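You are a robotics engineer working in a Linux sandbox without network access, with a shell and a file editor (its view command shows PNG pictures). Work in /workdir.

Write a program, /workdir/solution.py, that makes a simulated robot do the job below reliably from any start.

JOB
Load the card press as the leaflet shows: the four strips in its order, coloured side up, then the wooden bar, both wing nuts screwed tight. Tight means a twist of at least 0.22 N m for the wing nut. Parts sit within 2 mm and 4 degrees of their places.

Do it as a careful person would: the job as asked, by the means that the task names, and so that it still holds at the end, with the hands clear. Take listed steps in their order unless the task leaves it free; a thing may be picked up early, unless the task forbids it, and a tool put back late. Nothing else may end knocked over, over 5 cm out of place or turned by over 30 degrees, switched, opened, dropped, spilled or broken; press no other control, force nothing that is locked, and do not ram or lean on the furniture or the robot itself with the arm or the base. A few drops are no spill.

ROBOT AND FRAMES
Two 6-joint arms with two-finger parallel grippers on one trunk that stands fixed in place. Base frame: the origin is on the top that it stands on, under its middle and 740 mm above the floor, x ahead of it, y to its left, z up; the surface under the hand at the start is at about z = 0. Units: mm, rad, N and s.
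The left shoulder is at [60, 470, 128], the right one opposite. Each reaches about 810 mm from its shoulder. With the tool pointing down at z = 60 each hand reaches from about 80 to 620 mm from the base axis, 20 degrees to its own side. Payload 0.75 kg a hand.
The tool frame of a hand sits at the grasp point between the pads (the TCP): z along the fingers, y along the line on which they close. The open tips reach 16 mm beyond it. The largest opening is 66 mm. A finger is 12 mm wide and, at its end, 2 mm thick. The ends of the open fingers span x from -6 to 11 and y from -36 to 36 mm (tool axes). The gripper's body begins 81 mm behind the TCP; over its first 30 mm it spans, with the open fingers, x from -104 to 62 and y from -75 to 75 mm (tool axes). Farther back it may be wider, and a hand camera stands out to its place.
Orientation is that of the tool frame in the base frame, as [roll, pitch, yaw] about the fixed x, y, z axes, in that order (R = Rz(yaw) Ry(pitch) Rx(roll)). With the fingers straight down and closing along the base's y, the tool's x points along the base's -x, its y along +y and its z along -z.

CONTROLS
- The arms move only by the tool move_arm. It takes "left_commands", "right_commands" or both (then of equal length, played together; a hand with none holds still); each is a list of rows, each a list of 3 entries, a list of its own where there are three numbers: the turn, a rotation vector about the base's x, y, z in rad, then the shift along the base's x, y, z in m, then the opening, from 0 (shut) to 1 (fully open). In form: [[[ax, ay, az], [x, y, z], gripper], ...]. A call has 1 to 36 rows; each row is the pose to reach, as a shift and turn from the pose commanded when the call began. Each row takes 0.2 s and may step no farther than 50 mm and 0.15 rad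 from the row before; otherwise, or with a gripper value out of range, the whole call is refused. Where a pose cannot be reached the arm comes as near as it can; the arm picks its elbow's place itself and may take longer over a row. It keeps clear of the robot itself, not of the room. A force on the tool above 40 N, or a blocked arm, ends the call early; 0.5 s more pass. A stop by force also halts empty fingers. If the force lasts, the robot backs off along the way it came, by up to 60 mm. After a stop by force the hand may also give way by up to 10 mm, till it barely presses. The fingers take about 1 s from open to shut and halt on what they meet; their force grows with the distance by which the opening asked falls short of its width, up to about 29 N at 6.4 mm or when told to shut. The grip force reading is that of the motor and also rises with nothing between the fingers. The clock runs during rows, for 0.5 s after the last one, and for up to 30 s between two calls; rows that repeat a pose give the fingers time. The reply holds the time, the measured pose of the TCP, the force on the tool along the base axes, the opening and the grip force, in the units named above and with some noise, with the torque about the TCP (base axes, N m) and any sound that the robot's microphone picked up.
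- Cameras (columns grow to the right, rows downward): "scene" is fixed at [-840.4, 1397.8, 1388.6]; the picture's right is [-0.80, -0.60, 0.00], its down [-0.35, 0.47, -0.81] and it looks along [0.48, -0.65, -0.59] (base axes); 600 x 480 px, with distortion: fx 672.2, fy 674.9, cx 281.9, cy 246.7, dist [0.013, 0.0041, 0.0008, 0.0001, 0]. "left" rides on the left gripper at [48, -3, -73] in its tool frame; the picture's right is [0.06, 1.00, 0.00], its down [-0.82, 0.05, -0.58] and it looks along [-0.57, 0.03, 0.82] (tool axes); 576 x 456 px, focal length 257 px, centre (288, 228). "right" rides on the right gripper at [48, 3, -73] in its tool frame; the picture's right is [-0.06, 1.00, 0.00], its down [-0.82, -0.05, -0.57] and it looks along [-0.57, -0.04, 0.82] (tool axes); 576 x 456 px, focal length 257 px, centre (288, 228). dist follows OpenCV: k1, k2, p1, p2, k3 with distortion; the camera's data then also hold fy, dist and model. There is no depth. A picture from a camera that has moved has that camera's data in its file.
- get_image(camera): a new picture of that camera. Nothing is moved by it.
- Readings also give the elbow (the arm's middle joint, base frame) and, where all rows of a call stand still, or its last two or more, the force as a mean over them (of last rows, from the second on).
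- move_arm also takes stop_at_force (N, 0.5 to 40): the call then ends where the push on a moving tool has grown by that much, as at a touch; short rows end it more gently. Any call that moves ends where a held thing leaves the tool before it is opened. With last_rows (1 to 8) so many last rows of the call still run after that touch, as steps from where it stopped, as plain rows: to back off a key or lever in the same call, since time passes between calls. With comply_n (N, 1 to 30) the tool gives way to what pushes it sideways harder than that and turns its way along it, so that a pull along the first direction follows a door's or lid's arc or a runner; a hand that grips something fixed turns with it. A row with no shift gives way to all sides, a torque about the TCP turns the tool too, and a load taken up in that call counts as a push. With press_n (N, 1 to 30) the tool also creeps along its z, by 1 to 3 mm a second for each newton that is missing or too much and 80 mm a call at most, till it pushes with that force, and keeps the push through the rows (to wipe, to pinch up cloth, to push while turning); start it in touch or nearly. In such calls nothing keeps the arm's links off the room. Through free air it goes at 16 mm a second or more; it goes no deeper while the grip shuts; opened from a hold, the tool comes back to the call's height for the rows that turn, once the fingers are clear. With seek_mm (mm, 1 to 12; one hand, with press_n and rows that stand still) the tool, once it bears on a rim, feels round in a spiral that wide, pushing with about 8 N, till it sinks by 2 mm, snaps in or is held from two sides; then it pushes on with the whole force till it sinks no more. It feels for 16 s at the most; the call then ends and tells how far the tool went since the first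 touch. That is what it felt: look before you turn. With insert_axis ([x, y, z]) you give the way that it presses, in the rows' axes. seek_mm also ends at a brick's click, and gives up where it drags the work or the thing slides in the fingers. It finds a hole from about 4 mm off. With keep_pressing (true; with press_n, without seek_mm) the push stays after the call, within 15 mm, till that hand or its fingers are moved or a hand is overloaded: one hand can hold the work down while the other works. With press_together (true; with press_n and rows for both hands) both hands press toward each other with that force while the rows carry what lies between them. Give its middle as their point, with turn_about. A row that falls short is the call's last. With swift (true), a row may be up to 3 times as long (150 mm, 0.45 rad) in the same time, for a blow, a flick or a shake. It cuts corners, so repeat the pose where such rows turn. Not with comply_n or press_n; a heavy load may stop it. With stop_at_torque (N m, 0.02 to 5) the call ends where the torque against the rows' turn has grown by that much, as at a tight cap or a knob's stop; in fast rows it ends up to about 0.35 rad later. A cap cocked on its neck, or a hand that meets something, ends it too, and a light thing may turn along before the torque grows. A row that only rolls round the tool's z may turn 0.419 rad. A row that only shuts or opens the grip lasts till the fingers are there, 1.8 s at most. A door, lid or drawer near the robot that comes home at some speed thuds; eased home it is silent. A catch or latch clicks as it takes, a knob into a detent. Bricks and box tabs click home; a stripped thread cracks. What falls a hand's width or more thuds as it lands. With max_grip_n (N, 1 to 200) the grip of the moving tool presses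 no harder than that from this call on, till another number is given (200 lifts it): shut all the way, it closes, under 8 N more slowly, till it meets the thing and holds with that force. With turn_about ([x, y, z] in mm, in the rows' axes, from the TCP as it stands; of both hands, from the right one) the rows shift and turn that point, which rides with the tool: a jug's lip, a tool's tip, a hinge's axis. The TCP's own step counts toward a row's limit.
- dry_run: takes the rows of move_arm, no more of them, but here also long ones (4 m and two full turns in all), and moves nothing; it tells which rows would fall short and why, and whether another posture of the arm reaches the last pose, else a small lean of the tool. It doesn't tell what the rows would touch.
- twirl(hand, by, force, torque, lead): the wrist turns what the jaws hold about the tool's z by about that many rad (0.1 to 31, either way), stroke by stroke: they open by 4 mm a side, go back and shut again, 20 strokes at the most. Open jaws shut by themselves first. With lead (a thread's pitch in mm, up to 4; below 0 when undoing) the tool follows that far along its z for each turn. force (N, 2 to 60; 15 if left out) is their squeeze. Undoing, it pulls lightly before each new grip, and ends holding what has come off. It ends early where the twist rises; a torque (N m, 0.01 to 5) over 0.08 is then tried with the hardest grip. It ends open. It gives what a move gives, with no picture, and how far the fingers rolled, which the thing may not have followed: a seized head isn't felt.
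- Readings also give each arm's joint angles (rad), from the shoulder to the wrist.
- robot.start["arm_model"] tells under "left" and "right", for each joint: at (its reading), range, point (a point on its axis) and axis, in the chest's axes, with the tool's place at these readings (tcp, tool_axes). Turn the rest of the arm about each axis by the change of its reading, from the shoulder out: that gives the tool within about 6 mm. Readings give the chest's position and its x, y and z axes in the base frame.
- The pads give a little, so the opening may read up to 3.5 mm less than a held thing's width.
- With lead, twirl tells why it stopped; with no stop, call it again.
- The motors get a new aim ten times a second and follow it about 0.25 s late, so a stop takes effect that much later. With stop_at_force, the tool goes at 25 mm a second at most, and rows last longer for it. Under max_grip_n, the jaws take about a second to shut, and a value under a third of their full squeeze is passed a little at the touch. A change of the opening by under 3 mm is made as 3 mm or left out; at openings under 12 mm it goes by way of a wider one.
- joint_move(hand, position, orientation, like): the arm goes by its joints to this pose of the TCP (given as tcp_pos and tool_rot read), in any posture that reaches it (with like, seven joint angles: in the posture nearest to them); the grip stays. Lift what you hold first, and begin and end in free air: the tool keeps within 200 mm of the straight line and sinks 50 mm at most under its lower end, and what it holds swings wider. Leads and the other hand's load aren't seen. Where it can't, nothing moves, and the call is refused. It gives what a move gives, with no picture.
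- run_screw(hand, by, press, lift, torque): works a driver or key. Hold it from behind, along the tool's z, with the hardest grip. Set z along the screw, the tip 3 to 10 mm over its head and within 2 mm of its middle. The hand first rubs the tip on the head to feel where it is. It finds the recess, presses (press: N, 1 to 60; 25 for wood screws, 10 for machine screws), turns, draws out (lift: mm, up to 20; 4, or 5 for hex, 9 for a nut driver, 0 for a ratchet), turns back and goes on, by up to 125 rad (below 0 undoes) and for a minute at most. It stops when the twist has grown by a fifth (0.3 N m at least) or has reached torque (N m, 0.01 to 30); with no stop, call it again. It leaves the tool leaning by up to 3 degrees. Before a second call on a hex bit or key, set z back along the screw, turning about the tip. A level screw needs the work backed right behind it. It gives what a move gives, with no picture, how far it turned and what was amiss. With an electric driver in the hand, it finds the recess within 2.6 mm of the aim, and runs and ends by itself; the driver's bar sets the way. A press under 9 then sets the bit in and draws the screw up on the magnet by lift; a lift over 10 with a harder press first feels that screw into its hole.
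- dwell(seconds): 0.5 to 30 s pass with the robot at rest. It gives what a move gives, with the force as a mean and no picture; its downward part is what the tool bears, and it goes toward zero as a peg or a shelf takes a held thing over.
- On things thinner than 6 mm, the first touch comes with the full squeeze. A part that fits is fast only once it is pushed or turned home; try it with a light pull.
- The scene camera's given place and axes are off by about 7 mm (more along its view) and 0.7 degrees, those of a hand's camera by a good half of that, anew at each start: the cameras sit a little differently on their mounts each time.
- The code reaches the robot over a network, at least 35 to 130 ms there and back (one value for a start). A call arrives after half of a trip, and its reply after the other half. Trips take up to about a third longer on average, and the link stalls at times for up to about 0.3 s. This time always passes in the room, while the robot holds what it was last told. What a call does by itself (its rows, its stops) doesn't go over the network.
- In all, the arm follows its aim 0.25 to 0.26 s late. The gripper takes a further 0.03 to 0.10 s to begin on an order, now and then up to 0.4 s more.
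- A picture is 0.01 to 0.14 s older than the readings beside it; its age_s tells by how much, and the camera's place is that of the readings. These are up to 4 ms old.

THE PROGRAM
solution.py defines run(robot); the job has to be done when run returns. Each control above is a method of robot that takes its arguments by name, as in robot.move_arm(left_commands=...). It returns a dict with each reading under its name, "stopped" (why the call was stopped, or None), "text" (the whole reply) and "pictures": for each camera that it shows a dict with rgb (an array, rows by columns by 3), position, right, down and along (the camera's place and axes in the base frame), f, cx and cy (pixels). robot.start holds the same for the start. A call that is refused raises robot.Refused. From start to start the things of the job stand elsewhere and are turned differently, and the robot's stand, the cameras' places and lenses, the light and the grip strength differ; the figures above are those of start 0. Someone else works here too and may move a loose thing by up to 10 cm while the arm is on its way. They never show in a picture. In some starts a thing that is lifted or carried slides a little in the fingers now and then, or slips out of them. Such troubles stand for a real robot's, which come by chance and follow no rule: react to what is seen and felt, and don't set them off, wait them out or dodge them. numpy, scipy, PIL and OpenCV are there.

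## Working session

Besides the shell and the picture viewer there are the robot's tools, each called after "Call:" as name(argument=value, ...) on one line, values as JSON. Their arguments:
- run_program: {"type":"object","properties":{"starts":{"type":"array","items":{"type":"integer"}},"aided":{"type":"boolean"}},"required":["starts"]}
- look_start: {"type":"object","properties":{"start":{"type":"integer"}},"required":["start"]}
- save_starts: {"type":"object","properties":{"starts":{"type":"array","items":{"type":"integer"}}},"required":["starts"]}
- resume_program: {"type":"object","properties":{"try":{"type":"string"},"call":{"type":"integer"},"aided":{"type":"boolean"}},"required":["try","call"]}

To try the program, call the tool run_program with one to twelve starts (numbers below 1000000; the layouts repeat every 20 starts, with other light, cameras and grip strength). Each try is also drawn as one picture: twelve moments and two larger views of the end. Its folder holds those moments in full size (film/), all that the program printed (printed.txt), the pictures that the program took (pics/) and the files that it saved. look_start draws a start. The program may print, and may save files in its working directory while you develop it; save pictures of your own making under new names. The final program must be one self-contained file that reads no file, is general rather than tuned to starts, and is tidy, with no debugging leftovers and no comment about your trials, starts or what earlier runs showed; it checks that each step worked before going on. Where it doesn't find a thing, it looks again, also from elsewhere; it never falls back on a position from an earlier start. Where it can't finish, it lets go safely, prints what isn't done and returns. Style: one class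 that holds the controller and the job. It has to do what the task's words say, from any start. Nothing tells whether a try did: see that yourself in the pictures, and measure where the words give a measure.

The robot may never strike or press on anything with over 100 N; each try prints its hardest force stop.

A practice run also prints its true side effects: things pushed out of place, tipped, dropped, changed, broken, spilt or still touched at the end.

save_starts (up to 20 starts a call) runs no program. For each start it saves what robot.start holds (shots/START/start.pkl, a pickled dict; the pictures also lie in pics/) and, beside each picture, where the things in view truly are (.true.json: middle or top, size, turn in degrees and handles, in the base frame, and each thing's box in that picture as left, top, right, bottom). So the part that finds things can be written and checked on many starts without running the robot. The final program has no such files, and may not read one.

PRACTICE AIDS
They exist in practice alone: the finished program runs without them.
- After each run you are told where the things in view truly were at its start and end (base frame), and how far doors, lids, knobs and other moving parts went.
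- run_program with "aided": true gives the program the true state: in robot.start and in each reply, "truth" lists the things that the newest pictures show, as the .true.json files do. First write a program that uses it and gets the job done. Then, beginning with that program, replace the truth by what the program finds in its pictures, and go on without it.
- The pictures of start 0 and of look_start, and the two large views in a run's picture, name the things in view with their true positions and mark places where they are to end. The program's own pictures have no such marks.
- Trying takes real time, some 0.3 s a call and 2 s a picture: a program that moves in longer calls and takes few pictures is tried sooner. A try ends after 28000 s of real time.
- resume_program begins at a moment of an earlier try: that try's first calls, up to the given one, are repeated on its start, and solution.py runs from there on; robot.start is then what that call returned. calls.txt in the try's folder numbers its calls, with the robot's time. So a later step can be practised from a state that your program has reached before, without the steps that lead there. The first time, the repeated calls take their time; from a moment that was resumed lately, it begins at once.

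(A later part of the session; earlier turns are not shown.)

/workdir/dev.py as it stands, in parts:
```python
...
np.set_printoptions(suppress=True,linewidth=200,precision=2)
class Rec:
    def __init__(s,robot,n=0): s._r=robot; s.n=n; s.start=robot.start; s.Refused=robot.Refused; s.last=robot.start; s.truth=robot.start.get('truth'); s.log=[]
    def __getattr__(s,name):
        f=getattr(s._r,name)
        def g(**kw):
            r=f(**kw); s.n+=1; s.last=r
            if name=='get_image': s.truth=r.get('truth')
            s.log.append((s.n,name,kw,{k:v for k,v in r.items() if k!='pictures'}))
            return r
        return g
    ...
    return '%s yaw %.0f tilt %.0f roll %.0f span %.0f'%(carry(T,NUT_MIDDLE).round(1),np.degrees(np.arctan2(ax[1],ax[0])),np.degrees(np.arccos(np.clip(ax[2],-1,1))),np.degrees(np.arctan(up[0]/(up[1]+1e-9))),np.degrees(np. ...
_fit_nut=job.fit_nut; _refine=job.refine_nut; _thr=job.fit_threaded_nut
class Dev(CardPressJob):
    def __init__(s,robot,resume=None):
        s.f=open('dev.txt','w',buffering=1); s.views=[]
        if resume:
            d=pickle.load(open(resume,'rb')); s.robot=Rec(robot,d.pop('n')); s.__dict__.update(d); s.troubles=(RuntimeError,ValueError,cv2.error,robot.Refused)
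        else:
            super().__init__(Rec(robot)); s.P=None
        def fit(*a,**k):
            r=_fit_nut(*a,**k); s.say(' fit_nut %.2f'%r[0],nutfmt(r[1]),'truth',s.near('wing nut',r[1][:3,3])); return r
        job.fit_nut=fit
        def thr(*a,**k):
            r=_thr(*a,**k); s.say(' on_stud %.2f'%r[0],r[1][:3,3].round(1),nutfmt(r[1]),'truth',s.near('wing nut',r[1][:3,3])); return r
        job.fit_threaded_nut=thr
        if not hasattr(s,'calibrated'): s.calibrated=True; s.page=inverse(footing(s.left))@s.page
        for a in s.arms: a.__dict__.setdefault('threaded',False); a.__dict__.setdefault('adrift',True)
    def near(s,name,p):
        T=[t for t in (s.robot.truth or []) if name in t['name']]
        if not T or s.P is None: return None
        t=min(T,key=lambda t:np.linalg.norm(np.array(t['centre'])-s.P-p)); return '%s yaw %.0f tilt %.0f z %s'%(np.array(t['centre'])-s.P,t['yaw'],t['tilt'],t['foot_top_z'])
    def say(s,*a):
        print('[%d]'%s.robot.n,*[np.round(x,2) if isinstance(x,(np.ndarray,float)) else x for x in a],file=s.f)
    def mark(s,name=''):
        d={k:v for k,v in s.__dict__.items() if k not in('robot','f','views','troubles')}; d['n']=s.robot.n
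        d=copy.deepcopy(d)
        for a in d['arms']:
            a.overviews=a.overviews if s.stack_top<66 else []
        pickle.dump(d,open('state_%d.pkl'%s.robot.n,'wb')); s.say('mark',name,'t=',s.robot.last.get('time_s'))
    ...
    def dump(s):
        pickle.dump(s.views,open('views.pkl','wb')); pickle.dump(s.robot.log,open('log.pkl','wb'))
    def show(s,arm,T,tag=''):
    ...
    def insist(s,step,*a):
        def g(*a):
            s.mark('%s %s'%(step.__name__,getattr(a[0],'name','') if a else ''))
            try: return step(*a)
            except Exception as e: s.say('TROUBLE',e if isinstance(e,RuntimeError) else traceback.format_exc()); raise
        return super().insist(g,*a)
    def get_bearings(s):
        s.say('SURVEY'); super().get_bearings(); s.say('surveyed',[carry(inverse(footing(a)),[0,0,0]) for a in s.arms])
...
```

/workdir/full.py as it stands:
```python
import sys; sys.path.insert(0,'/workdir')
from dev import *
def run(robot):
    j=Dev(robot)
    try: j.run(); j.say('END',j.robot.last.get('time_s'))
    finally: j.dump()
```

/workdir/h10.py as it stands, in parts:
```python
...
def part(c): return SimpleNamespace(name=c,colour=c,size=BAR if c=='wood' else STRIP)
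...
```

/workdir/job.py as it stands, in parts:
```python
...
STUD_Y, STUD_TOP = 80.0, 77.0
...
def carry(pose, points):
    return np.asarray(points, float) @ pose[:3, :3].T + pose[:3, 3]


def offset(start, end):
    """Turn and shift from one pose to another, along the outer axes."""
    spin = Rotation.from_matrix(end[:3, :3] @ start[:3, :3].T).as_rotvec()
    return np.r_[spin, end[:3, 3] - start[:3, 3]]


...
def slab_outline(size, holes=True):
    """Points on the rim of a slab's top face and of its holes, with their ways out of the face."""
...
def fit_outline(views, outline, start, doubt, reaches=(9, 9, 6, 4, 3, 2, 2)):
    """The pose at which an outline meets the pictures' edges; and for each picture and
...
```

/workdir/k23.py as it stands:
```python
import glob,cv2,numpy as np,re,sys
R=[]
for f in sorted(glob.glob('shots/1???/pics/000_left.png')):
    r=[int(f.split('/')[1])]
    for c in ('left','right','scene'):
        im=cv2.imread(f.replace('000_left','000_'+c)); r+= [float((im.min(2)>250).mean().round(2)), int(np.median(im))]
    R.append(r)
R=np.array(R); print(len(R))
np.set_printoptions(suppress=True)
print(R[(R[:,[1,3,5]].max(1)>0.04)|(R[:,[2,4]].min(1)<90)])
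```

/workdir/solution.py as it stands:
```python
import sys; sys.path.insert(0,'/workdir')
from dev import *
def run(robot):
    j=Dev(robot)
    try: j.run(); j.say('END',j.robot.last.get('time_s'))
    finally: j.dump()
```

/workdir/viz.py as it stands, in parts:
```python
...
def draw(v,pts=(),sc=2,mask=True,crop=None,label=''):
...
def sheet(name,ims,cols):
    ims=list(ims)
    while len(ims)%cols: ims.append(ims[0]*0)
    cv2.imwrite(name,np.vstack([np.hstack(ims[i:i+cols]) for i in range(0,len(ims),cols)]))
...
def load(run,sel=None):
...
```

Call:
save_starts(starts=[1060,1061,1062,1063,1064,1065,1066,1067,1068,1069,1070,1071,1072,1073,1074,1075,1076,1077,1078,1079])

```text
shots/1060: start.pkl, pics/000_scene.true.json, pics/000_right.true.json, pics/000_left.true.json
shots/1061: start.pkl, pics/000_scene.true.json, pics/000_right.true.json, pics/000_left.true.json
shots/1062: start.pkl, pics/000_scene.true.json, pics/000_right.true.json, pics/000_left.true.json
shots/1063: start.pkl, pics/000_scene.true.json, pics/000_right.true.json, pics/000_left.true.json
shots/1064: start.pkl, pics/000_scene.true.json, pics/000_right.true.json, pics/000_left.true.json
shots/1065: start.pkl, pics/000_scene.true.json, pics/000_right.true.json, pics/000_left.true.json
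shots/1066: start.pkl, pics/000_scene.true.json, pics/000_right.true.json, pics/000_left.true.json
shots/1067: start.pkl, pics/000_scene.true.json, pics/000_right.true.json, pics/000_left.true.json
shots/1068: start.pkl, pics/000_scene.true.json, pics/000_right.true.json, pics/000_left.true.json
shots/1069: start.pkl, pics/000_scene.true.json, pics/000_right.true.json, pics/000_left.true.json
shots/1070: start.pkl, pics/000_scene.true.json, pics/000_right.true.json, pics/000_left.true.json
shots/1071: start.pkl, pics/000_scene.true.json, pics/000_right.true.json, pics/000_left.true.json
shots/1072: start.pkl, pics/000_scene.true.json, pics/000_right.true.json, pics/000_left.true.json
shots/1073: start.pkl, pics/000_scene.true.json, pics/000_right.true.json, pics/000_left.true.json
shots/1074: start.pkl, pics/000_scene.true.json, pics/000_right.true.json, pics/000_left.true.json
shots/1075: start.pkl, pics/000_scene.true.json, pics/000_right.true.json, pics/000_left.true.json
shots/1076: start.pkl, pics/000_scene.true.json, pics/000_right.true.json, pics/000_left.true.json
shots/1077: start.pkl, pics/000_scene.true.json, pics/000_right.true.json, pics/000_left.true.json
shots/1078: start.pkl, pics/000_scene.true.json, pics/000_right.true.json, pics/000_left.true.json
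shots/1079: start.pkl, pics/000_scene.true.json, pics/000_right.true.json, pics/000_left.true.json
```

Call:
save_starts(starts=[1080,1081,1082,1083,1084,1085,1086,1087,1088,1089,1090,1091,1092,1093,1094,1095,1096,1097,1098,1099])

```text
shots/1080: start.pkl, pics/000_scene.true.json, pics/000_right.true.json, pics/000_left.true.json
shots/1081: start.pkl, pics/000_scene.true.json, pics/000_right.true.json, pics/000_left.true.json
shots/1082: start.pkl, pics/000_scene.true.json, pics/000_right.true.json, pics/000_left.true.json
shots/1083: start.pkl, pics/000_scene.true.json, pics/000_right.true.json, pics/000_left.true.json
shots/1084: start.pkl, pics/000_scene.true.json, pics/000_right.true.json, pics/000_left.true.json
shots/1085: start.pkl, pics/000_scene.true.json, pics/000_right.true.json, pics/000_left.true.json
shots/1086: start.pkl, pics/000_scene.true.json, pics/000_right.true.json, pics/000_left.true.json
shots/1087: start.pkl, pics/000_scene.true.json, pics/000_right.true.json, pics/000_left.true.json
shots/1088: start.pkl, pics/000_scene.true.json, pics/000_right.true.json, pics/000_left.true.json
shots/1089: start.pkl, pics/000_scene.true.json, pics/000_right.true.json, pics/000_left.true.json
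shots/1090: start.pkl, pics/000_scene.true.json, pics/000_right.true.json, pics/000_left.true.json
shots/1091: start.pkl, pics/000_scene.true.json, pics/000_right.true.json, pics/000_left.true.json
shots/1092: start.pkl, pics/000_scene.true.json, pics/000_right.true.json, pics/000_left.true.json
shots/1093: start.pkl, pics/000_scene.true.json, pics/000_right.true.json, pics/000_left.true.json
shots/1094: start.pkl, pics/000_scene.true.json, pics/000_right.true.json, pics/000_left.true.json
shots/1095: start.pkl, pics/000_scene.true.json, pics/000_right.true.json, pics/000_left.true.json
shots/1096: start.pkl, pics/000_scene.true.json, pics/000_right.true.json, pics/000_left.true.json
shots/1097: start.pkl, pics/000_scene.true.json, pics/000_right.true.json, pics/000_left.true.json
shots/1098: start.pkl, pics/000_scene.true.json, pics/000_right.true.json, pics/000_left.true.json
shots/1099: start.pkl, pics/000_scene.true.json, pics/000_right.true.json, pics/000_left.true.json
```

```bash
cd /workdir; python k23.py
```

```text
100
[[1001.      0.    131.      0.05  156.      0.    140.  ]
 [1010.      0.    109.      0.06  136.      0.    144.  ]
 [1021.      0.01  137.      0.05  149.      0.    167.  ]
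 [1027.      0.09  157.      0.    117.      0.    138.  ]
 [1031.      0.    127.      0.08  155.      0.    151.  ]
 [1041.      0.1   146.      0.    126.      0.    153.  ]
 [1073.      0.21  199.      0.    132.      0.    174.  ]
 [1076.      0.02  143.      0.1   149.      0.    160.  ]
 [1097.      0.    108.      0.08  137.      0.    141.  ]]
```

```bash
cd /workdir; sed -i 's/s.troubles=(RuntimeError,ValueError,cv2.error,robot.Refused)/s.troubles=(RuntimeError,ValueError,LookupError,cv2.error,robot.Refused)/' dev.py; cp job.py solution.py; python -c "import solution"; wc -l solution.py
```

```text
1880 solution.py
```

Call:
run_program(starts=[57,1073])

```text
start 57: the program ran to its end; ended at 1209 s after 482 calls; force stops 0; side effects: none; picture: runs/047_start57/film.png
truly, at the start (base frame, mm): card strip middle [324.0, -145.0, 20.0], turned -90.0 degrees; card strip middle [414.0, 335.0, 20.0], turned -90.0 degrees; card strip middle [324.0, 335.0, 20.0], turned -90.0 degrees; card strip middle [414.0, -145.0, 20.0], turned -90.0 degrees; press bar middle [139.0, 250.0, 15.0], turned 180.0 degrees; wing nut middle [200.0, -162.0, 16.0], turned -84.0 degrees; wing nut middle [249.0, -249.0, 16.0], turned 45.0 degrees; card press middle [339.0, 95.0, 43.0], turned -90.0 degrees; press board middle [319.0, 95.0, 9.0], turned -90.0 degrees; leaflet middle [595.0, 96.0, 133.0], turned -91.0 degrees
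truly, at the end (base frame, mm): card strip middle [338.0, 96.0, 37.0], turned -90.0 degrees; card strip middle [340.0, 95.0, 40.0], turned -90.0 degrees; card strip middle [339.0, 96.0, 46.0], turned -90.0 degrees; press bar middle [339.0, 95.0, 57.0], turned 90.0 degrees; wing nut middle [339.0, 15.0, 76.0], turned -20.0 degrees; wing nut middle [339.0, 175.0, 76.0], turned -114.0 degrees; card press middle [339.0, 95.0, 43.0], turned -90.0 degrees; press board middle [319.0, 95.0, 9.0], turned -90.0 degrees
Done: red, white, blue, black, the bar and both wing nuts.

start 1073: the program ran to its end; ended at 3178 s after 1048 calls; force stops 0; side effects: none; picture: runs/047_start1073/film.png
truly, at the start (base frame, mm): card strip middle [324.0, -145.0, 20.0], turned -90.0 degrees; card strip middle [414.0, 335.0, 20.0], turned -90.0 degrees; card strip middle [324.0, 335.0, 20.0], turned -90.0 degrees; card strip middle [414.0, -145.0, 20.0], turned -90.0 degrees; press bar middle [141.0, 278.0, 15.0], turned 8.0 degrees; wing nut middle [180.0, -80.0, 16.0], turned 151.0 degrees; wing nut middle [195.0, -251.0, 16.0], turned 62.0 degrees; card press middle [339.0, 95.0, 43.0], turned -90.0 degrees; press board middle [319.0, 95.0, 9.0], turned -90.0 degrees; leaflet middle [591.0, 101.0, 133.0], turned -88.0 degrees
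truly, at the end (base frame, mm): card strip middle [338.0, 94.0, 38.0], turned -90.0 degrees; card strip middle [338.0, 95.0, 47.0], turned -90.0 degrees; press bar middle [76.0, 296.0, 13.0], turned 11.0 degrees; wing nut middle [182.0, -81.0, 16.0], turned 151.0 degrees; wing nut middle [196.0, -249.0, 16.0], turned 62.0 degrees; card press middle [339.0, 95.0, 43.0], turned -90.0 degrees; press board middle [319.0, 95.0, 9.0], turned -90.0 degrees
Trying again: the right hand cannot reach [  0. -43. 100.]
Trying again: the white strip is not where it was seen
Trying again: the white strip lies askew in the fingers
Trying again: the white strip lies askew in the fingers
Trying again: the white strip lies askew in the fingers
Trying again: the bar lies askew in the fingers
Trying again: the bar is not where it was seen
Trying again: the bar lies askew in the fingers
Trying again: the bar is not where it was seen
Trying again: the bar is not where it was seen
Trying again: the bar lies askew in the fingers
Trying again: the bar is not where it was seen
Trying again: the bar is not where it was seen
Trying again: the bar lies askew in the fingers
Trying again: the bar was not found
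Trying again: the bar lies askew in the fingers
Gave up, as the bar lies askew in the fingers. Not done: the bar, the right wing nut, the left wing nut.
```

```bash
cd /workdir; ls runs/047_start1073/pics | grep png | tr '\n' ' ' | cut -c1-2500; head -150 runs/047_start1073/calls.txt | tail -70 | cut -c1-150
```

```text
000_left.png 000_right.png 000_scene.png 006_left.png 008_left.png 011_left.png 013_left.png 015_left.png 018_left.png 020_left.png 023_left.png 025_left.png 029_right.png 032_right.png 034_right.png 036_right.png 039_right.png 042_right.png 044_right.png 047_right.png 049_right.png 052_right.png 054_right.png 056_right.png 060_left.png 063_left.png 065_left.png 070_right.png 073_right.png 081_right.png 083_right.png 090_right.png 092_right.png 1000_left.png 1003_right.png 1005_right.png 1007_right.png 1009_right.png 1011_right.png 1013_right.png 1015_right.png 1017_right.png 1021_left.png 1023_left.png 1025_left.png 1027_left.png 1029_left.png 1031_left.png 1033_left.png 1035_left.png 1039_left.png 1042_left.png 1046_left.png 104_right.png 1055_left.png 1057_left.png 1059_left.png 1061_left.png 1063_left.png 1065_left.png 1067_left.png 1071_right.png 1073_right.png 1075_right.png 1077_right.png 1079_right.png 107_right.png 1081_right.png 1083_right.png 1086_left.png 1088_left.png 1090_left.png 1092_left.png 1094_left.png 1096_left.png 1098_left.png 109_right.png 1100_left.png 1104_left.png 1106_left.png 1110_left.png 111_right.png 113_right.png 116_right.png 118_right.png 122_right.png 124_right.png 129_right.png 131_right.png 137_right.png 140_right.png 142_right.png 145_right.png 150_right.png 152_right.png 154_right.png 157_right.png 159_right.png 161_right.png 163_right.png 168_left.png 173_left.png 175_left.png 178_left.png 180_left.png 182_left.png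 184_left.png 186_left.png 190_right.png 192_right.png 194_right.png 196_right.png 198_right.png 201_right.png 203_right.png 208_left.png 210_left.png 214_left.png 216_left.png 222_left.png 233_left.png 235_left.png 237_left.png 239_left.png 242_left.png 244_left.png 246_left.png 250_right.png 252_right.png 254_right.png 256_right.png 258_right.png 260_right.png 262_right.png 267_left.png 270_left.png 276_left.png 279_left.png 284_left.png 294_left.png 296_left.png 298_left.png 300_left.png 302_left.png 304_left.png 306_left.png 310_right.png 312_right.png 314_right.png 316_right.png 318_right.png 320_right.png 322_right.png 327_left.png 329_left.png 333_left.png 335_left.png 341_left.png 350_left.png 352_left.png 354_left.png 356_left.png 358_left.png 360_left.png 363_left.png 366_left.png 369_left.png 374_left.png 376_left.png 382_left.png 384_left.png 387_left.png 393_left.png 396_left.png 402_left.png 404_left.png 408_left.png 410_left.png 413_left.png 419_right.png 423_right.png 428_right.png 430_righ
81 167.6 s move_arm
82 168.8 s move_arm
83 172.7 s move_arm
84 172.8 s get_image
85 174.9 s move_arm
86 175.0 s get_image
87 178.6 s move_arm
88 178.7 s get_image
89 181.7 s move_arm
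90 181.7 s get_image
91 184.1 s move_arm
92 184.2 s get_image
93 186.4 s move_arm
94 186.5 s get_image
95 188.9 s move_arm
96 188.9 s get_image
97 206.1 s dry_run
98 209.3 s move_arm
99 209.4 s get_image
100 213.8 s move_arm
101 213.8 s get_image
102 217.6 s move_arm
103 220.0 s move_arm
104 221.7 s move_arm
105 221.7 s get_image
106 224.3 s move_arm
107 224.4 s get_image
108 227.9 s move_arm
109 231.2 s move_arm
110 234.3 s move_arm
111 242.2 s move_arm
112 242.3 s get_image
113 247.2 s move_arm
114 247.3 s get_image
115 249.5 s move_arm
116 249.6 s get_image
117 251.1 s move_arm
118 252.5 s move_arm
119 252.6 s get_image
120 260.7 s move_arm
121 261.9 s move_arm
122 265.5 s move_arm
123 265.6 s get_image
124 267.7 s move_arm
125 267.8 s get_image
126 271.4 s move_arm
127 271.5 s get_image
128 274.4 s move_arm
129 274.5 s get_image
130 276.9 s move_arm
131 277.0 s get_image
132 279.1 s move_arm
133 279.2 s get_image
134 281.6 s move_arm
135 281.7 s get_image
136 298.7 s move_arm
137 298.8 s dry_run
138 302.8 s move_arm
139 302.9 s get_image
140 304.3 s move_arm
141 305.3 s move_arm
142 306.3 s move_arm
143 309.7 s move_arm
144 309.8 s get_image
145 312.1 s move_arm
146 312.2 s get_image
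147 315.8 s move_arm
148 315.9 s get_image
149 318.9 s move_arm
150 319.0 s get_image
```

View /workdir/runs/047_start1073/film.png

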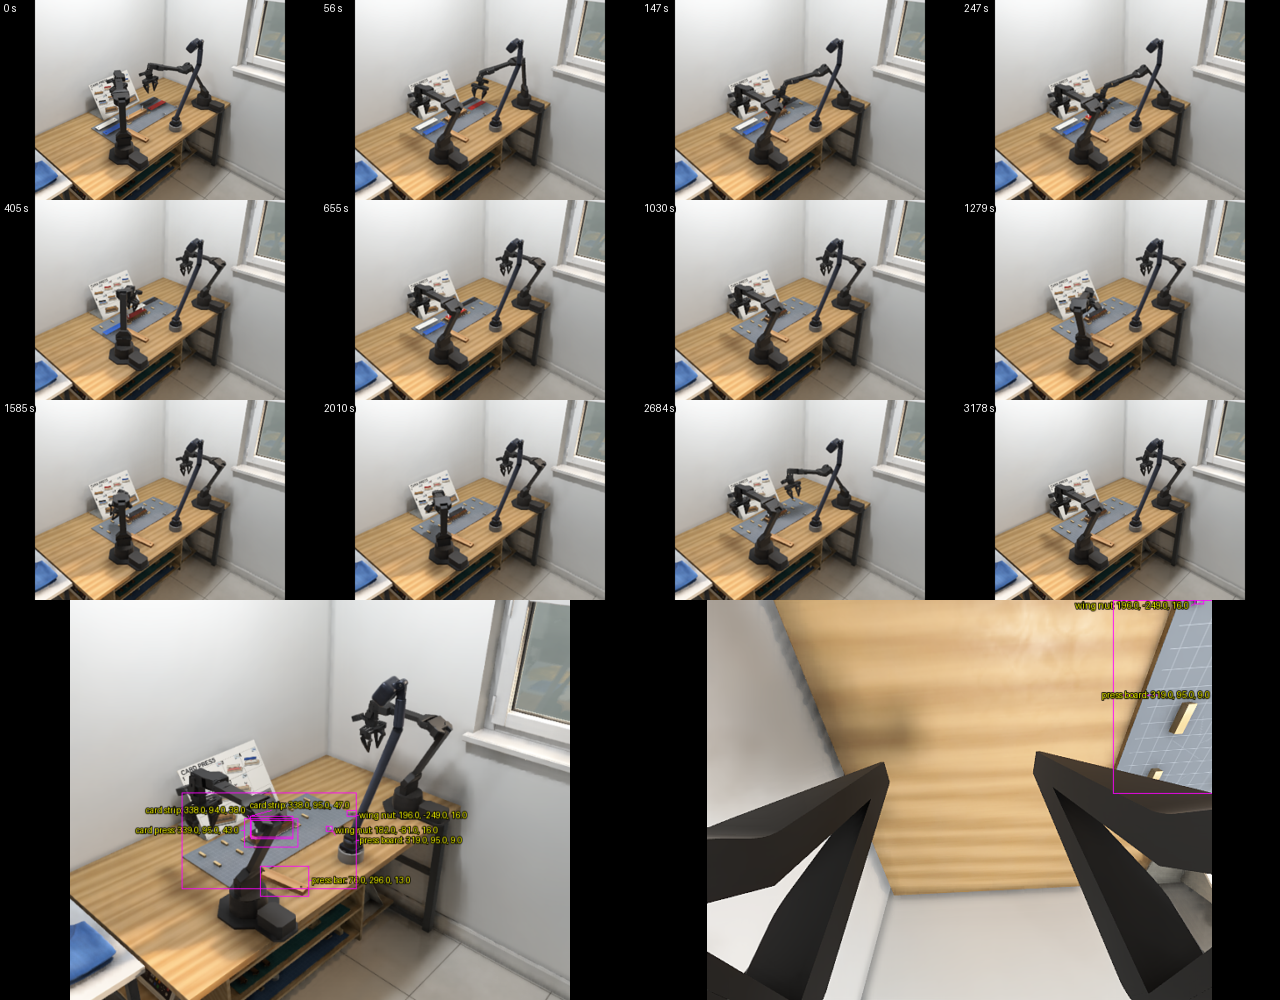

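```bash
cd /workdir; cat > k20.py <<'E'
from viz import *
import glob,json,os,re,sys
d=sys.argv[1]
F=sorted(glob.glob(d+'/pics/*_left.png'),key=lambda f:int(os.path.basename(f).split('_')[0]))
N=[int(os.path.basename(f).split('_')[0]) for f in F]
print([n for n in N if 430<n<700])
ims=[]
for n in map(int,sys.argv[2].split(',')):
    f=F[int(np.argmin(np.abs(np.array(N)-n)))]
    im=cv2.imread(f); cv2.putText(im,os.path.basename(f),(4,16),0,0.55,(0,160,0),2); ims.append(im)
sheet('v/a.png',ims,4)
E
python k20.py runs/047_start1073 168,208,210,214,216,222,284,341,1039,1042,1046,1110
```

```text
[447, 449, 454, 456, 466, 468, 470, 472, 474, 476, 478, 499, 501, 503, 505, 507, 509, 511, 513, 517, 519, 523, 525, 527, 529, 531, 533, 535, 554, 556, 559, 561, 563, 565, 567, 569, 573, 576, 580, 590, 592, 594, 596, 598, 600, 602, 621, 623, 625, 627, 630, 632, 634, 636, 640, 642, 646, 648, 650, 652, 654, 656, 659, 662, 666, 668, 670, 672, 674, 676, 678, 697, 699]
```

View /workdir/v/a.png

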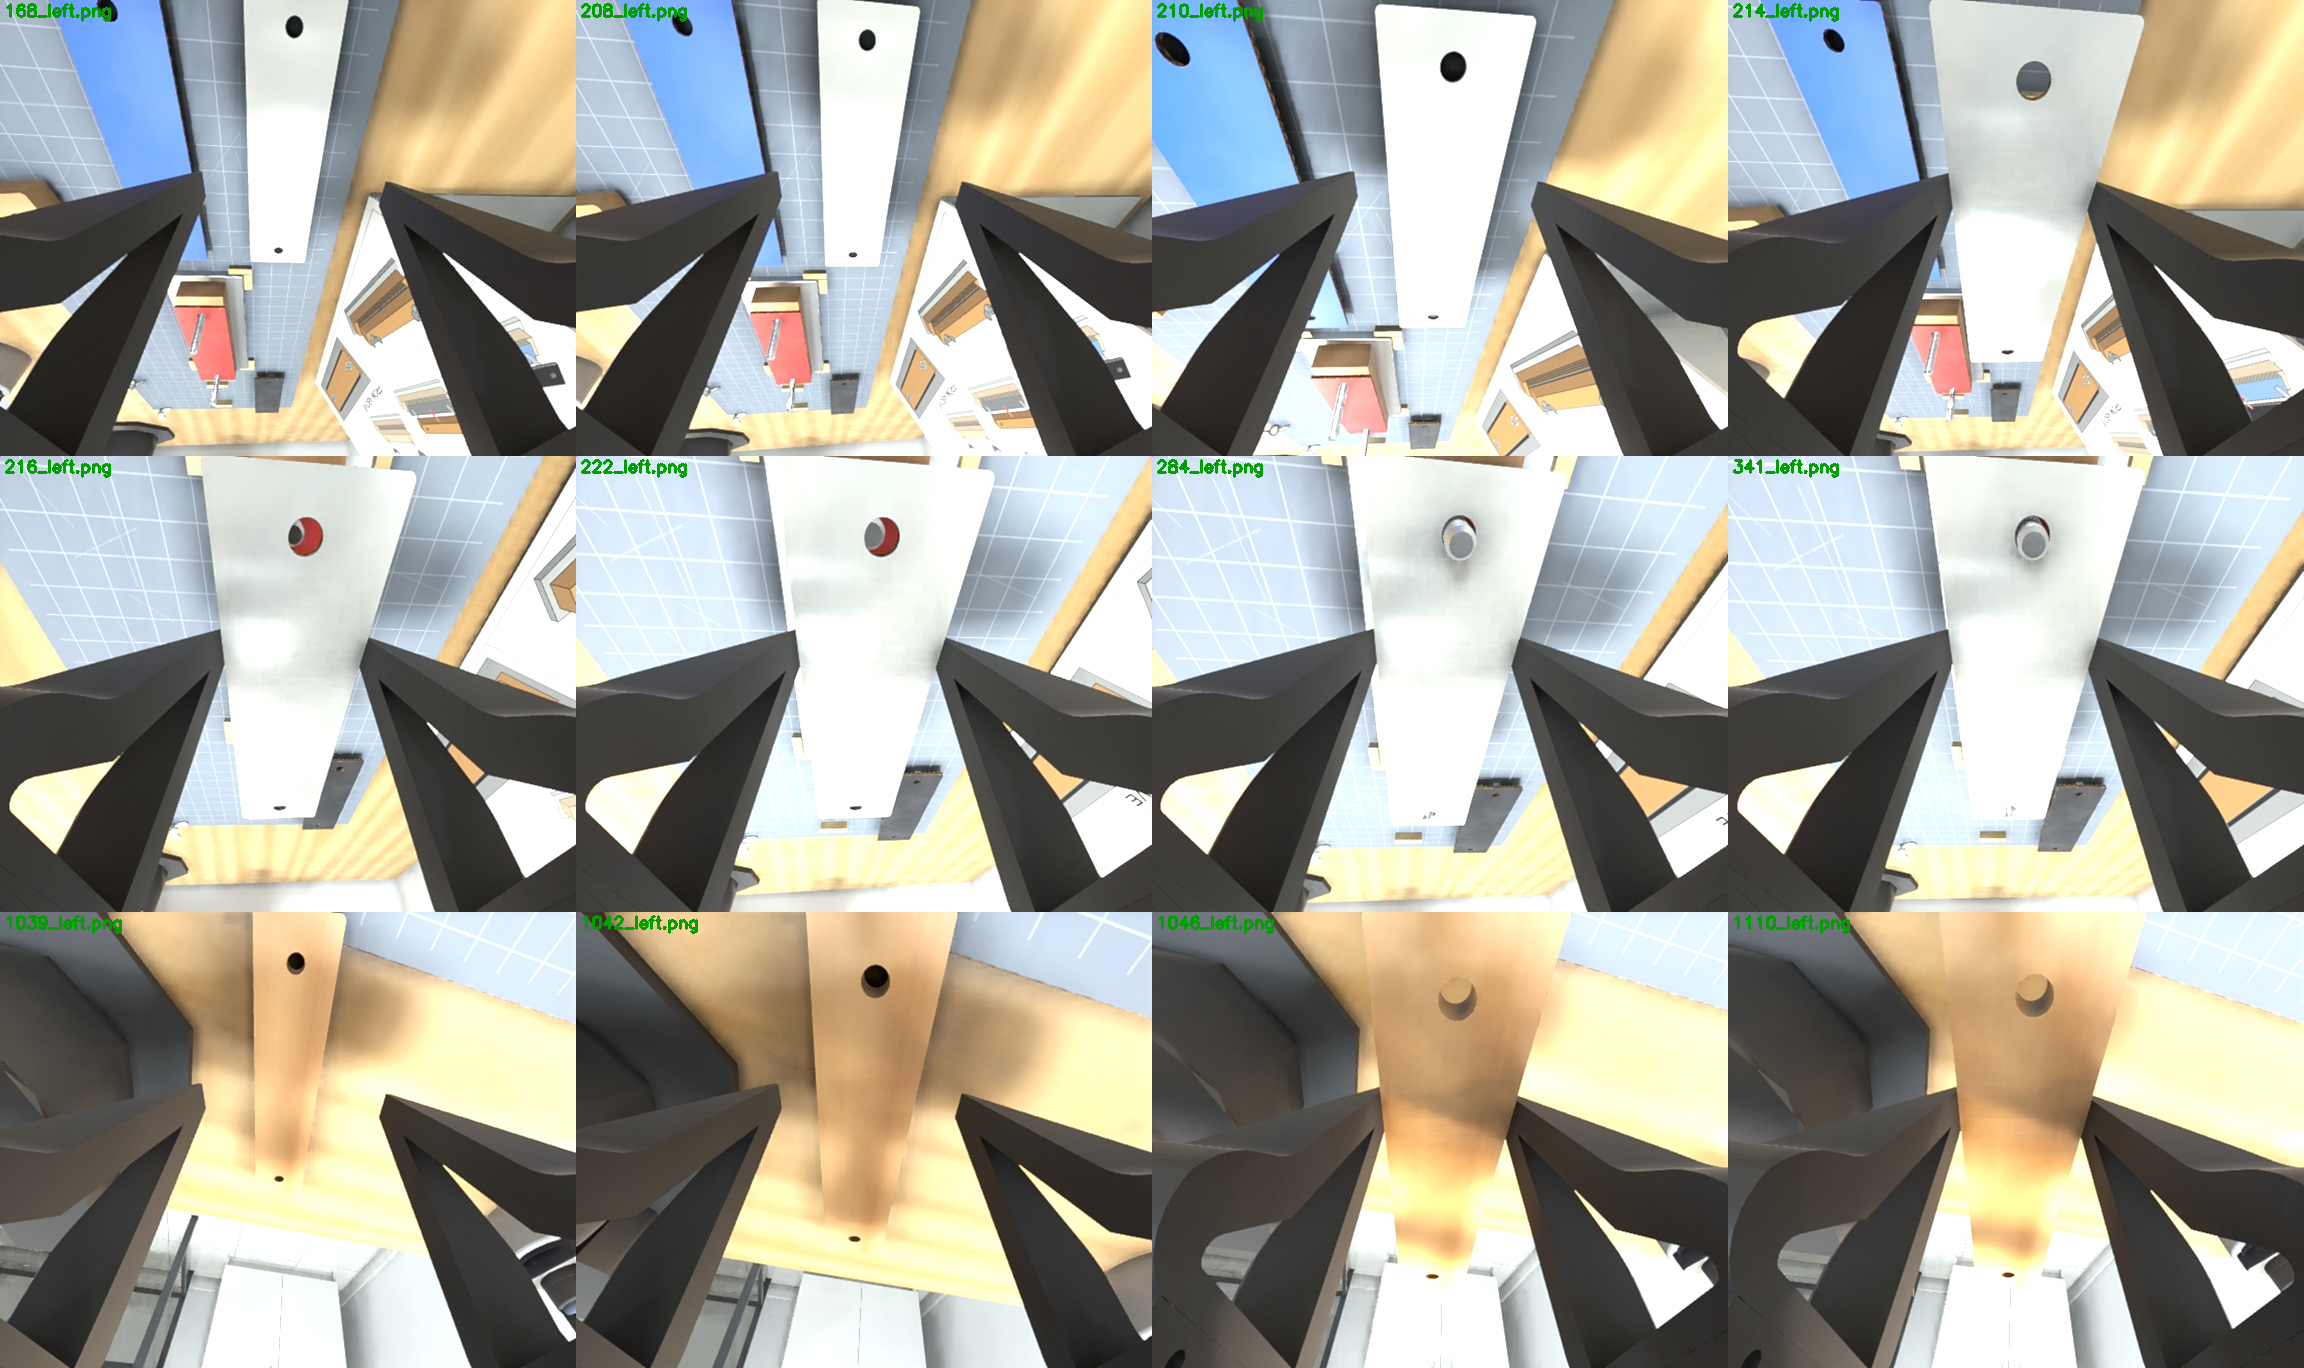

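```bash
cd /workdir; cp solution.py old/solution_v1.py; python - <<'E'
s=open('dev.py').read()
s=s.replace("_thr=job.fit_threaded_nut\n","_thr=job.fit_threaded_nut; _fs=job.fit_slab\n")
s=s.replace("        job.fit_threaded_nut=thr\n","""        job.fit_threaded_nut=thr
        s.fits=[]
        def fs(views,part,start,doubt,*a):
            r=_fs(views,part,start,doubt,*a); who=sys._getframe(1).f_code.co_name
            if who!='weigh':
                s.fits.append(dict(n=s.robot.n,who=who,count=len(views),part=copy.copy(part),start=start,doubt=doubt,pose=r[0],shares=r[1]))
                if r[1][-1]<0.78: s.say('   low share',who,r[1])
            return r
        job.fit_slab=fs
""")
s=s.replace("('robot','f','views','troubles')","('robot','f','views','troubles','fits')")
s=s.replace("        pickle.dump(s.views,","        pickle.dump(s.fits,open('fits.pkl','wb')); pickle.dump(s.views,")
s=s.replace("""else traceback.format_exc()); raise
""","""else traceback.format_exc()); s.bad=getattr(s,'bad',0)+1; s.enough(); raise
""")
s=s.replace("    def get_bearings(s):","    limit=99\n    def enough(s):\n        if s.bad>=s.limit: raise Enough()\n    def get_bearings(s):")
s=s.replace("class Rec:","class Enough(Exception): pass\nclass Rec:")
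open('dev.py','w').write(s)
open('full.py','w').write('''import sys; sys.path.insert(0,'/workdir')
from dev import *
def run(robot):
    j=Dev(robot); j.limit=8
    try: j.run(); j.say('END',j.robot.last.get('time_s'))
    except Enough: print('cut short')
    finally: j.dump()
''')
E
cp full.py solution.py; python -c "import solution"
```

```text
(no output)
```

Call:
run_program(starts=[1073,1041,1076], aided=true)

```text
start 1073: the program ran to its end; ended at 1252 s after 522 calls; force stops 0; side effects: press bar is still touched; picture: runs/048_start1073/film.png
truly, at the start (base frame, mm): card strip middle [324.0, -145.0, 20.0], turned -90.0 degrees; card strip middle [414.0, 335.0, 20.0], turned -90.0 degrees; card strip middle [324.0, 335.0, 20.0], turned -90.0 degrees; card strip middle [414.0, -145.0, 20.0], turned -90.0 degrees; press bar middle [141.0, 278.0, 15.0], turned 8.0 degrees; wing nut middle [180.0, -80.0, 16.0], turned 151.0 degrees; wing nut middle [195.0, -251.0, 16.0], turned 62.0 degrees; card press middle [339.0, 95.0, 43.0], turned -90.0 degrees; press board middle [319.0, 95.0, 9.0], turned -90.0 degrees; leaflet middle [591.0, 101.0, 133.0], turned -88.0 degrees
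truly, at the end (base frame, mm): card strip middle [338.0, 95.0, 38.0], turned -90.0 degrees; card strip middle [339.0, 96.0, 41.0], turned -90.0 degrees; card strip middle [340.0, 95.0, 44.0], turned -90.0 degrees; card strip middle [339.0, 96.0, 47.0], turned -90.0 degrees; press bar middle [336.0, 98.0, 106.0], turned -90.0 degrees; wing nut middle [182.0, -81.0, 16.0], turned 151.0 degrees; wing nut middle [196.0, -249.0, 16.0], turned 62.0 degrees; card press middle [339.0, 96.0, 43.0], turned -90.0 degrees; press board middle [319.0, 95.0, 9.0], turned -90.0 degrees; leaflet middle [591.0, 101.0, 133.0], turned -88.0 degrees
Trying again: the white strip lies askew in the fingers
Trying again: the white strip lies askew in the fingers
Trying again: the white strip lies askew in the fingers
Trying again: the white strip lies askew in the fingers
Trying again: the white strip lies askew in the fingers
Trying again: the white strip lies askew in the fingers
Trying again: the bar lies askew in the fingers
cut short

start 1041: the program ran to its end; ended at 1138 s after 469 calls; force stops 0; side effects: none; picture: runs/048_start1041/film.png
truly, at the start (base frame, mm): card strip middle [374.0, -195.0, 20.0], turned -90.0 degrees; card strip middle [464.0, 285.0, 20.0], turned -90.0 degrees; card strip middle [374.0, 285.0, 20.0], turned -90.0 degrees; card strip middle [464.0, -195.0, 20.0], turned -90.0 degrees; press bar middle [232.0, 221.0, 17.0], turned 148.0 degrees; wing nut middle [225.0, -212.0, 14.0], turned 146.0 degrees; wing nut middle [225.0, -287.0, 12.0], turned 25.0 degrees; card press middle [389.0, 45.0, 43.0], turned -90.0 degrees; press board middle [369.0, 45.0, 9.0], turned -90.0 degrees; leaflet middle [636.0, 89.0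, 133.0], turned -90.0 degrees
truly, at the end (base frame, mm): card strip middle [389.0, 46.0, 37.0], turned -90.0 degrees; card strip middle [389.0, 45.0, 40.0], turned -90.0 degrees; card strip middle [389.0, 46.0, 46.0], turned -90.0 degrees; press bar middle [390.0, 45.0, 57.0], turned 90.0 degrees; wing nut middle [389.0, -35.0, 76.0], turned 155.0 degrees; wing nut middle [389.0, 125.0, 76.0], turned -122.0 degrees
Done: red, white, blue, black, the bar and both wing nuts.

start 1076: the program ran to its end; ended at 1190 s after 491 calls; force stops 0; side effects: none; picture: runs/048_start1076/film.png
truly, at the start (base frame, mm): card strip middle [224.0, -245.0, 20.0], turned -90.0 degrees; card strip middle [314.0, 235.0, 20.0], turned -90.0 degrees; card strip middle [224.0, 235.0, 20.0], turned -90.0 degrees; card strip middle [314.0, -245.0, 20.0], turned -90.0 degrees; press bar middle [71.0, 252.0, 17.0], turned -34.0 degrees; wing nut middle [73.0, -316.0, 16.0], turned 0.0 degrees; leaflet middle [487.0, -6.0, 133.0], turned -88.0 degrees; card press middle [239.0, -5.0, 43.0], turned -90.0 degrees; press board middle [219.0, -5.0, 9.0], turned -90.0 degrees
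truly, at the end (base frame, mm): card strip middle [238.0, -5.0, 37.0], turned -90.0 degrees; card strip middle [238.0, -6.0, 40.0], turned -90.0 degrees; card strip middle [239.0, -6.0, 43.0], turned -90.0 degrees; card strip middle [239.0, -4.0, 46.0], turned -90.0 degrees; press bar middle [239.0, -6.0, 57.0], turned -90.0 degrees; wing nut middle [239.0, -85.0, 76.0], turned -2.0 degrees; wing nut middle [239.0, 75.0, 76.0], turned -134.0 degrees
Trying again: the right hand was stopped in row 4 (right hand): the held thing left the tool; the commanded pose is now the measured one
Done: red, white, blue, black, the bar and both wing nuts.
```

```bash
cd /workdir; grep -c "low share" runs/048*/dev.txt; cat > k24.py <<'E'
from viz import *
run=sys.argv[1]
Fs=pickle.load(open('runs/%s/fits.pkl'%run,'rb'))
seen=set(); F=[]
for f in Fs:
    if f['n'] not in seen: seen.add(f['n']); F.append(f)
print([(f['n'],f['who'][:4],f['part'].colour,float(f['shares'][-1].round(2))) for f in F])
low=[f for f in F if f['shares'][-1]<0.72]
low=low[:2]+low[-2:]
V={v.n:v for v in load(run,lambda v:v.n in [f['n'] for f in low])}
ims=[]
for f in low:
    v=V[f['n']]; part=f['part']; start=f['start']
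    on_studs = np.abs(start[:2, 3]).max() < 6 and start[2, 3] - part.size[2] / 2 < STUD_TOP - 1
    o=slab_outline(part.size,not on_studs); pp,ins,gaps=fit_outline([v],o,start,f['doubt'])
    P=carry(pp,o[0]); g=gaps[0]
    print(f['n'],ins.sum(),(g<1).sum(),np.isfinite(g).sum(),offset(start,pp)[3:],np.degrees(offset(start,pp)[:3]))
    ims.append(draw(v,[P[g<1],P[ins[0]&(g>=1)&np.isfinite(g)],P[ins[0]&~np.isfinite(g)]],2,False,(130,0,330,456)))
sheet('v/a.png',ims,4)
E
python k24.py 048_start1073
```

```text
runs/048_start1041/dev.txt:1
runs/048_start1073/dev.txt:74
runs/048_start1076/dev.txt:0
[(57, 'pick', 'red', 0.97), (60, 'pick', 'red', 0.94), (64, 'held', 'red', 0.96), (66, 'held', 'red', 0.86), (73, 'held', 'red', 0.96), (75, 'held', 'red', 0.99), (77, 'held', 'red', 0.96), (80, 'stac', 'red', 0.98), (100, 'pick', 'white', 0.87), (102, 'pick', 'white', 0.87), (106, 'held', 'white', 0.9), (108, 'held', 'white', 0.83), (113, 'held', 'white', 0.65), (155, 'pick', 'white', 0.87), (157, 'pick', 'white', 0.84), (161, 'held', 'white', 0.86), (163, 'held', 'white', 0.68), (206, 'pick', 'white', 0.86), (208, 'pick', 'white', 0.83), (212, 'held', 'white', 0.84), (214, 'held', 'white', 0.83), (219, 'held', 'white', 0.66), (259, 'pick', 'white', 0.86), (261, 'pick', 'white', 0.84), (266, 'held', 'white', 0.88), (268, 'held', 'white', 0.69), (310, 'pick', 'white', 0.84), (312, 'pick', 'white', 0.83), (317, 'held', 'white', 0.88), (319, 'held', 'white', 0.87), (324, 'held', 'white', 0.65), (349, 'pick', 'white', 0.9), (351, 'pick', 'white', 0.86), (355, 'held', 'white', 0.89), (357, 'held', 'white', 0.82), (362, 'held', 'white', 0.77), (364, 'held', 'white', 0.58), (401, 'pick', 'blue', 0.93), (403, 'pick', 'blue', 0.91), (407, 'held', 'blue', 0.9), (409, 'held', 'blue', 0.89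), (414, 'held', 'blue', 0.92), (416, 'held', 'blue', 0.97), (419, 'stac', 'blue', 0.87), (424, 'pick', 'black', 0.9), (427, 'pick', 'black', 0.93), (433, 'held', 'black', 0.96), (435, 'held', 'black', 0.86), (440, 'held', 'black', 0.98), (442, 'held', 'black', 0.98), (445, 'stac', 'black', 0.92), (451, 'pick', 'wood', 0.92), (453, 'pick', 'wood', 0.88), (457, 'held', 'wood', 0.68), (514, 'pick', 'wood', 0.87), (516, 'pick', 'wood', 0.84), (520, 'held', 'wood', 0.78), (522, 'held', 'wood', 0.59)]
113 137 89 91 [-0.87 -0.04  2.67] [-0.44  0.38  0.03]
163 183 124 141 [ 0.26 -0.01 -0.02] [0.02 0.34 0.17]
457 168 114 145 [-0.14 -0.02  0.14] [-1.48 -0.26  0.35]
522 167 99 116 [-0.18 -0.04  0.24] [-0.04  1.17 -0.05]
```

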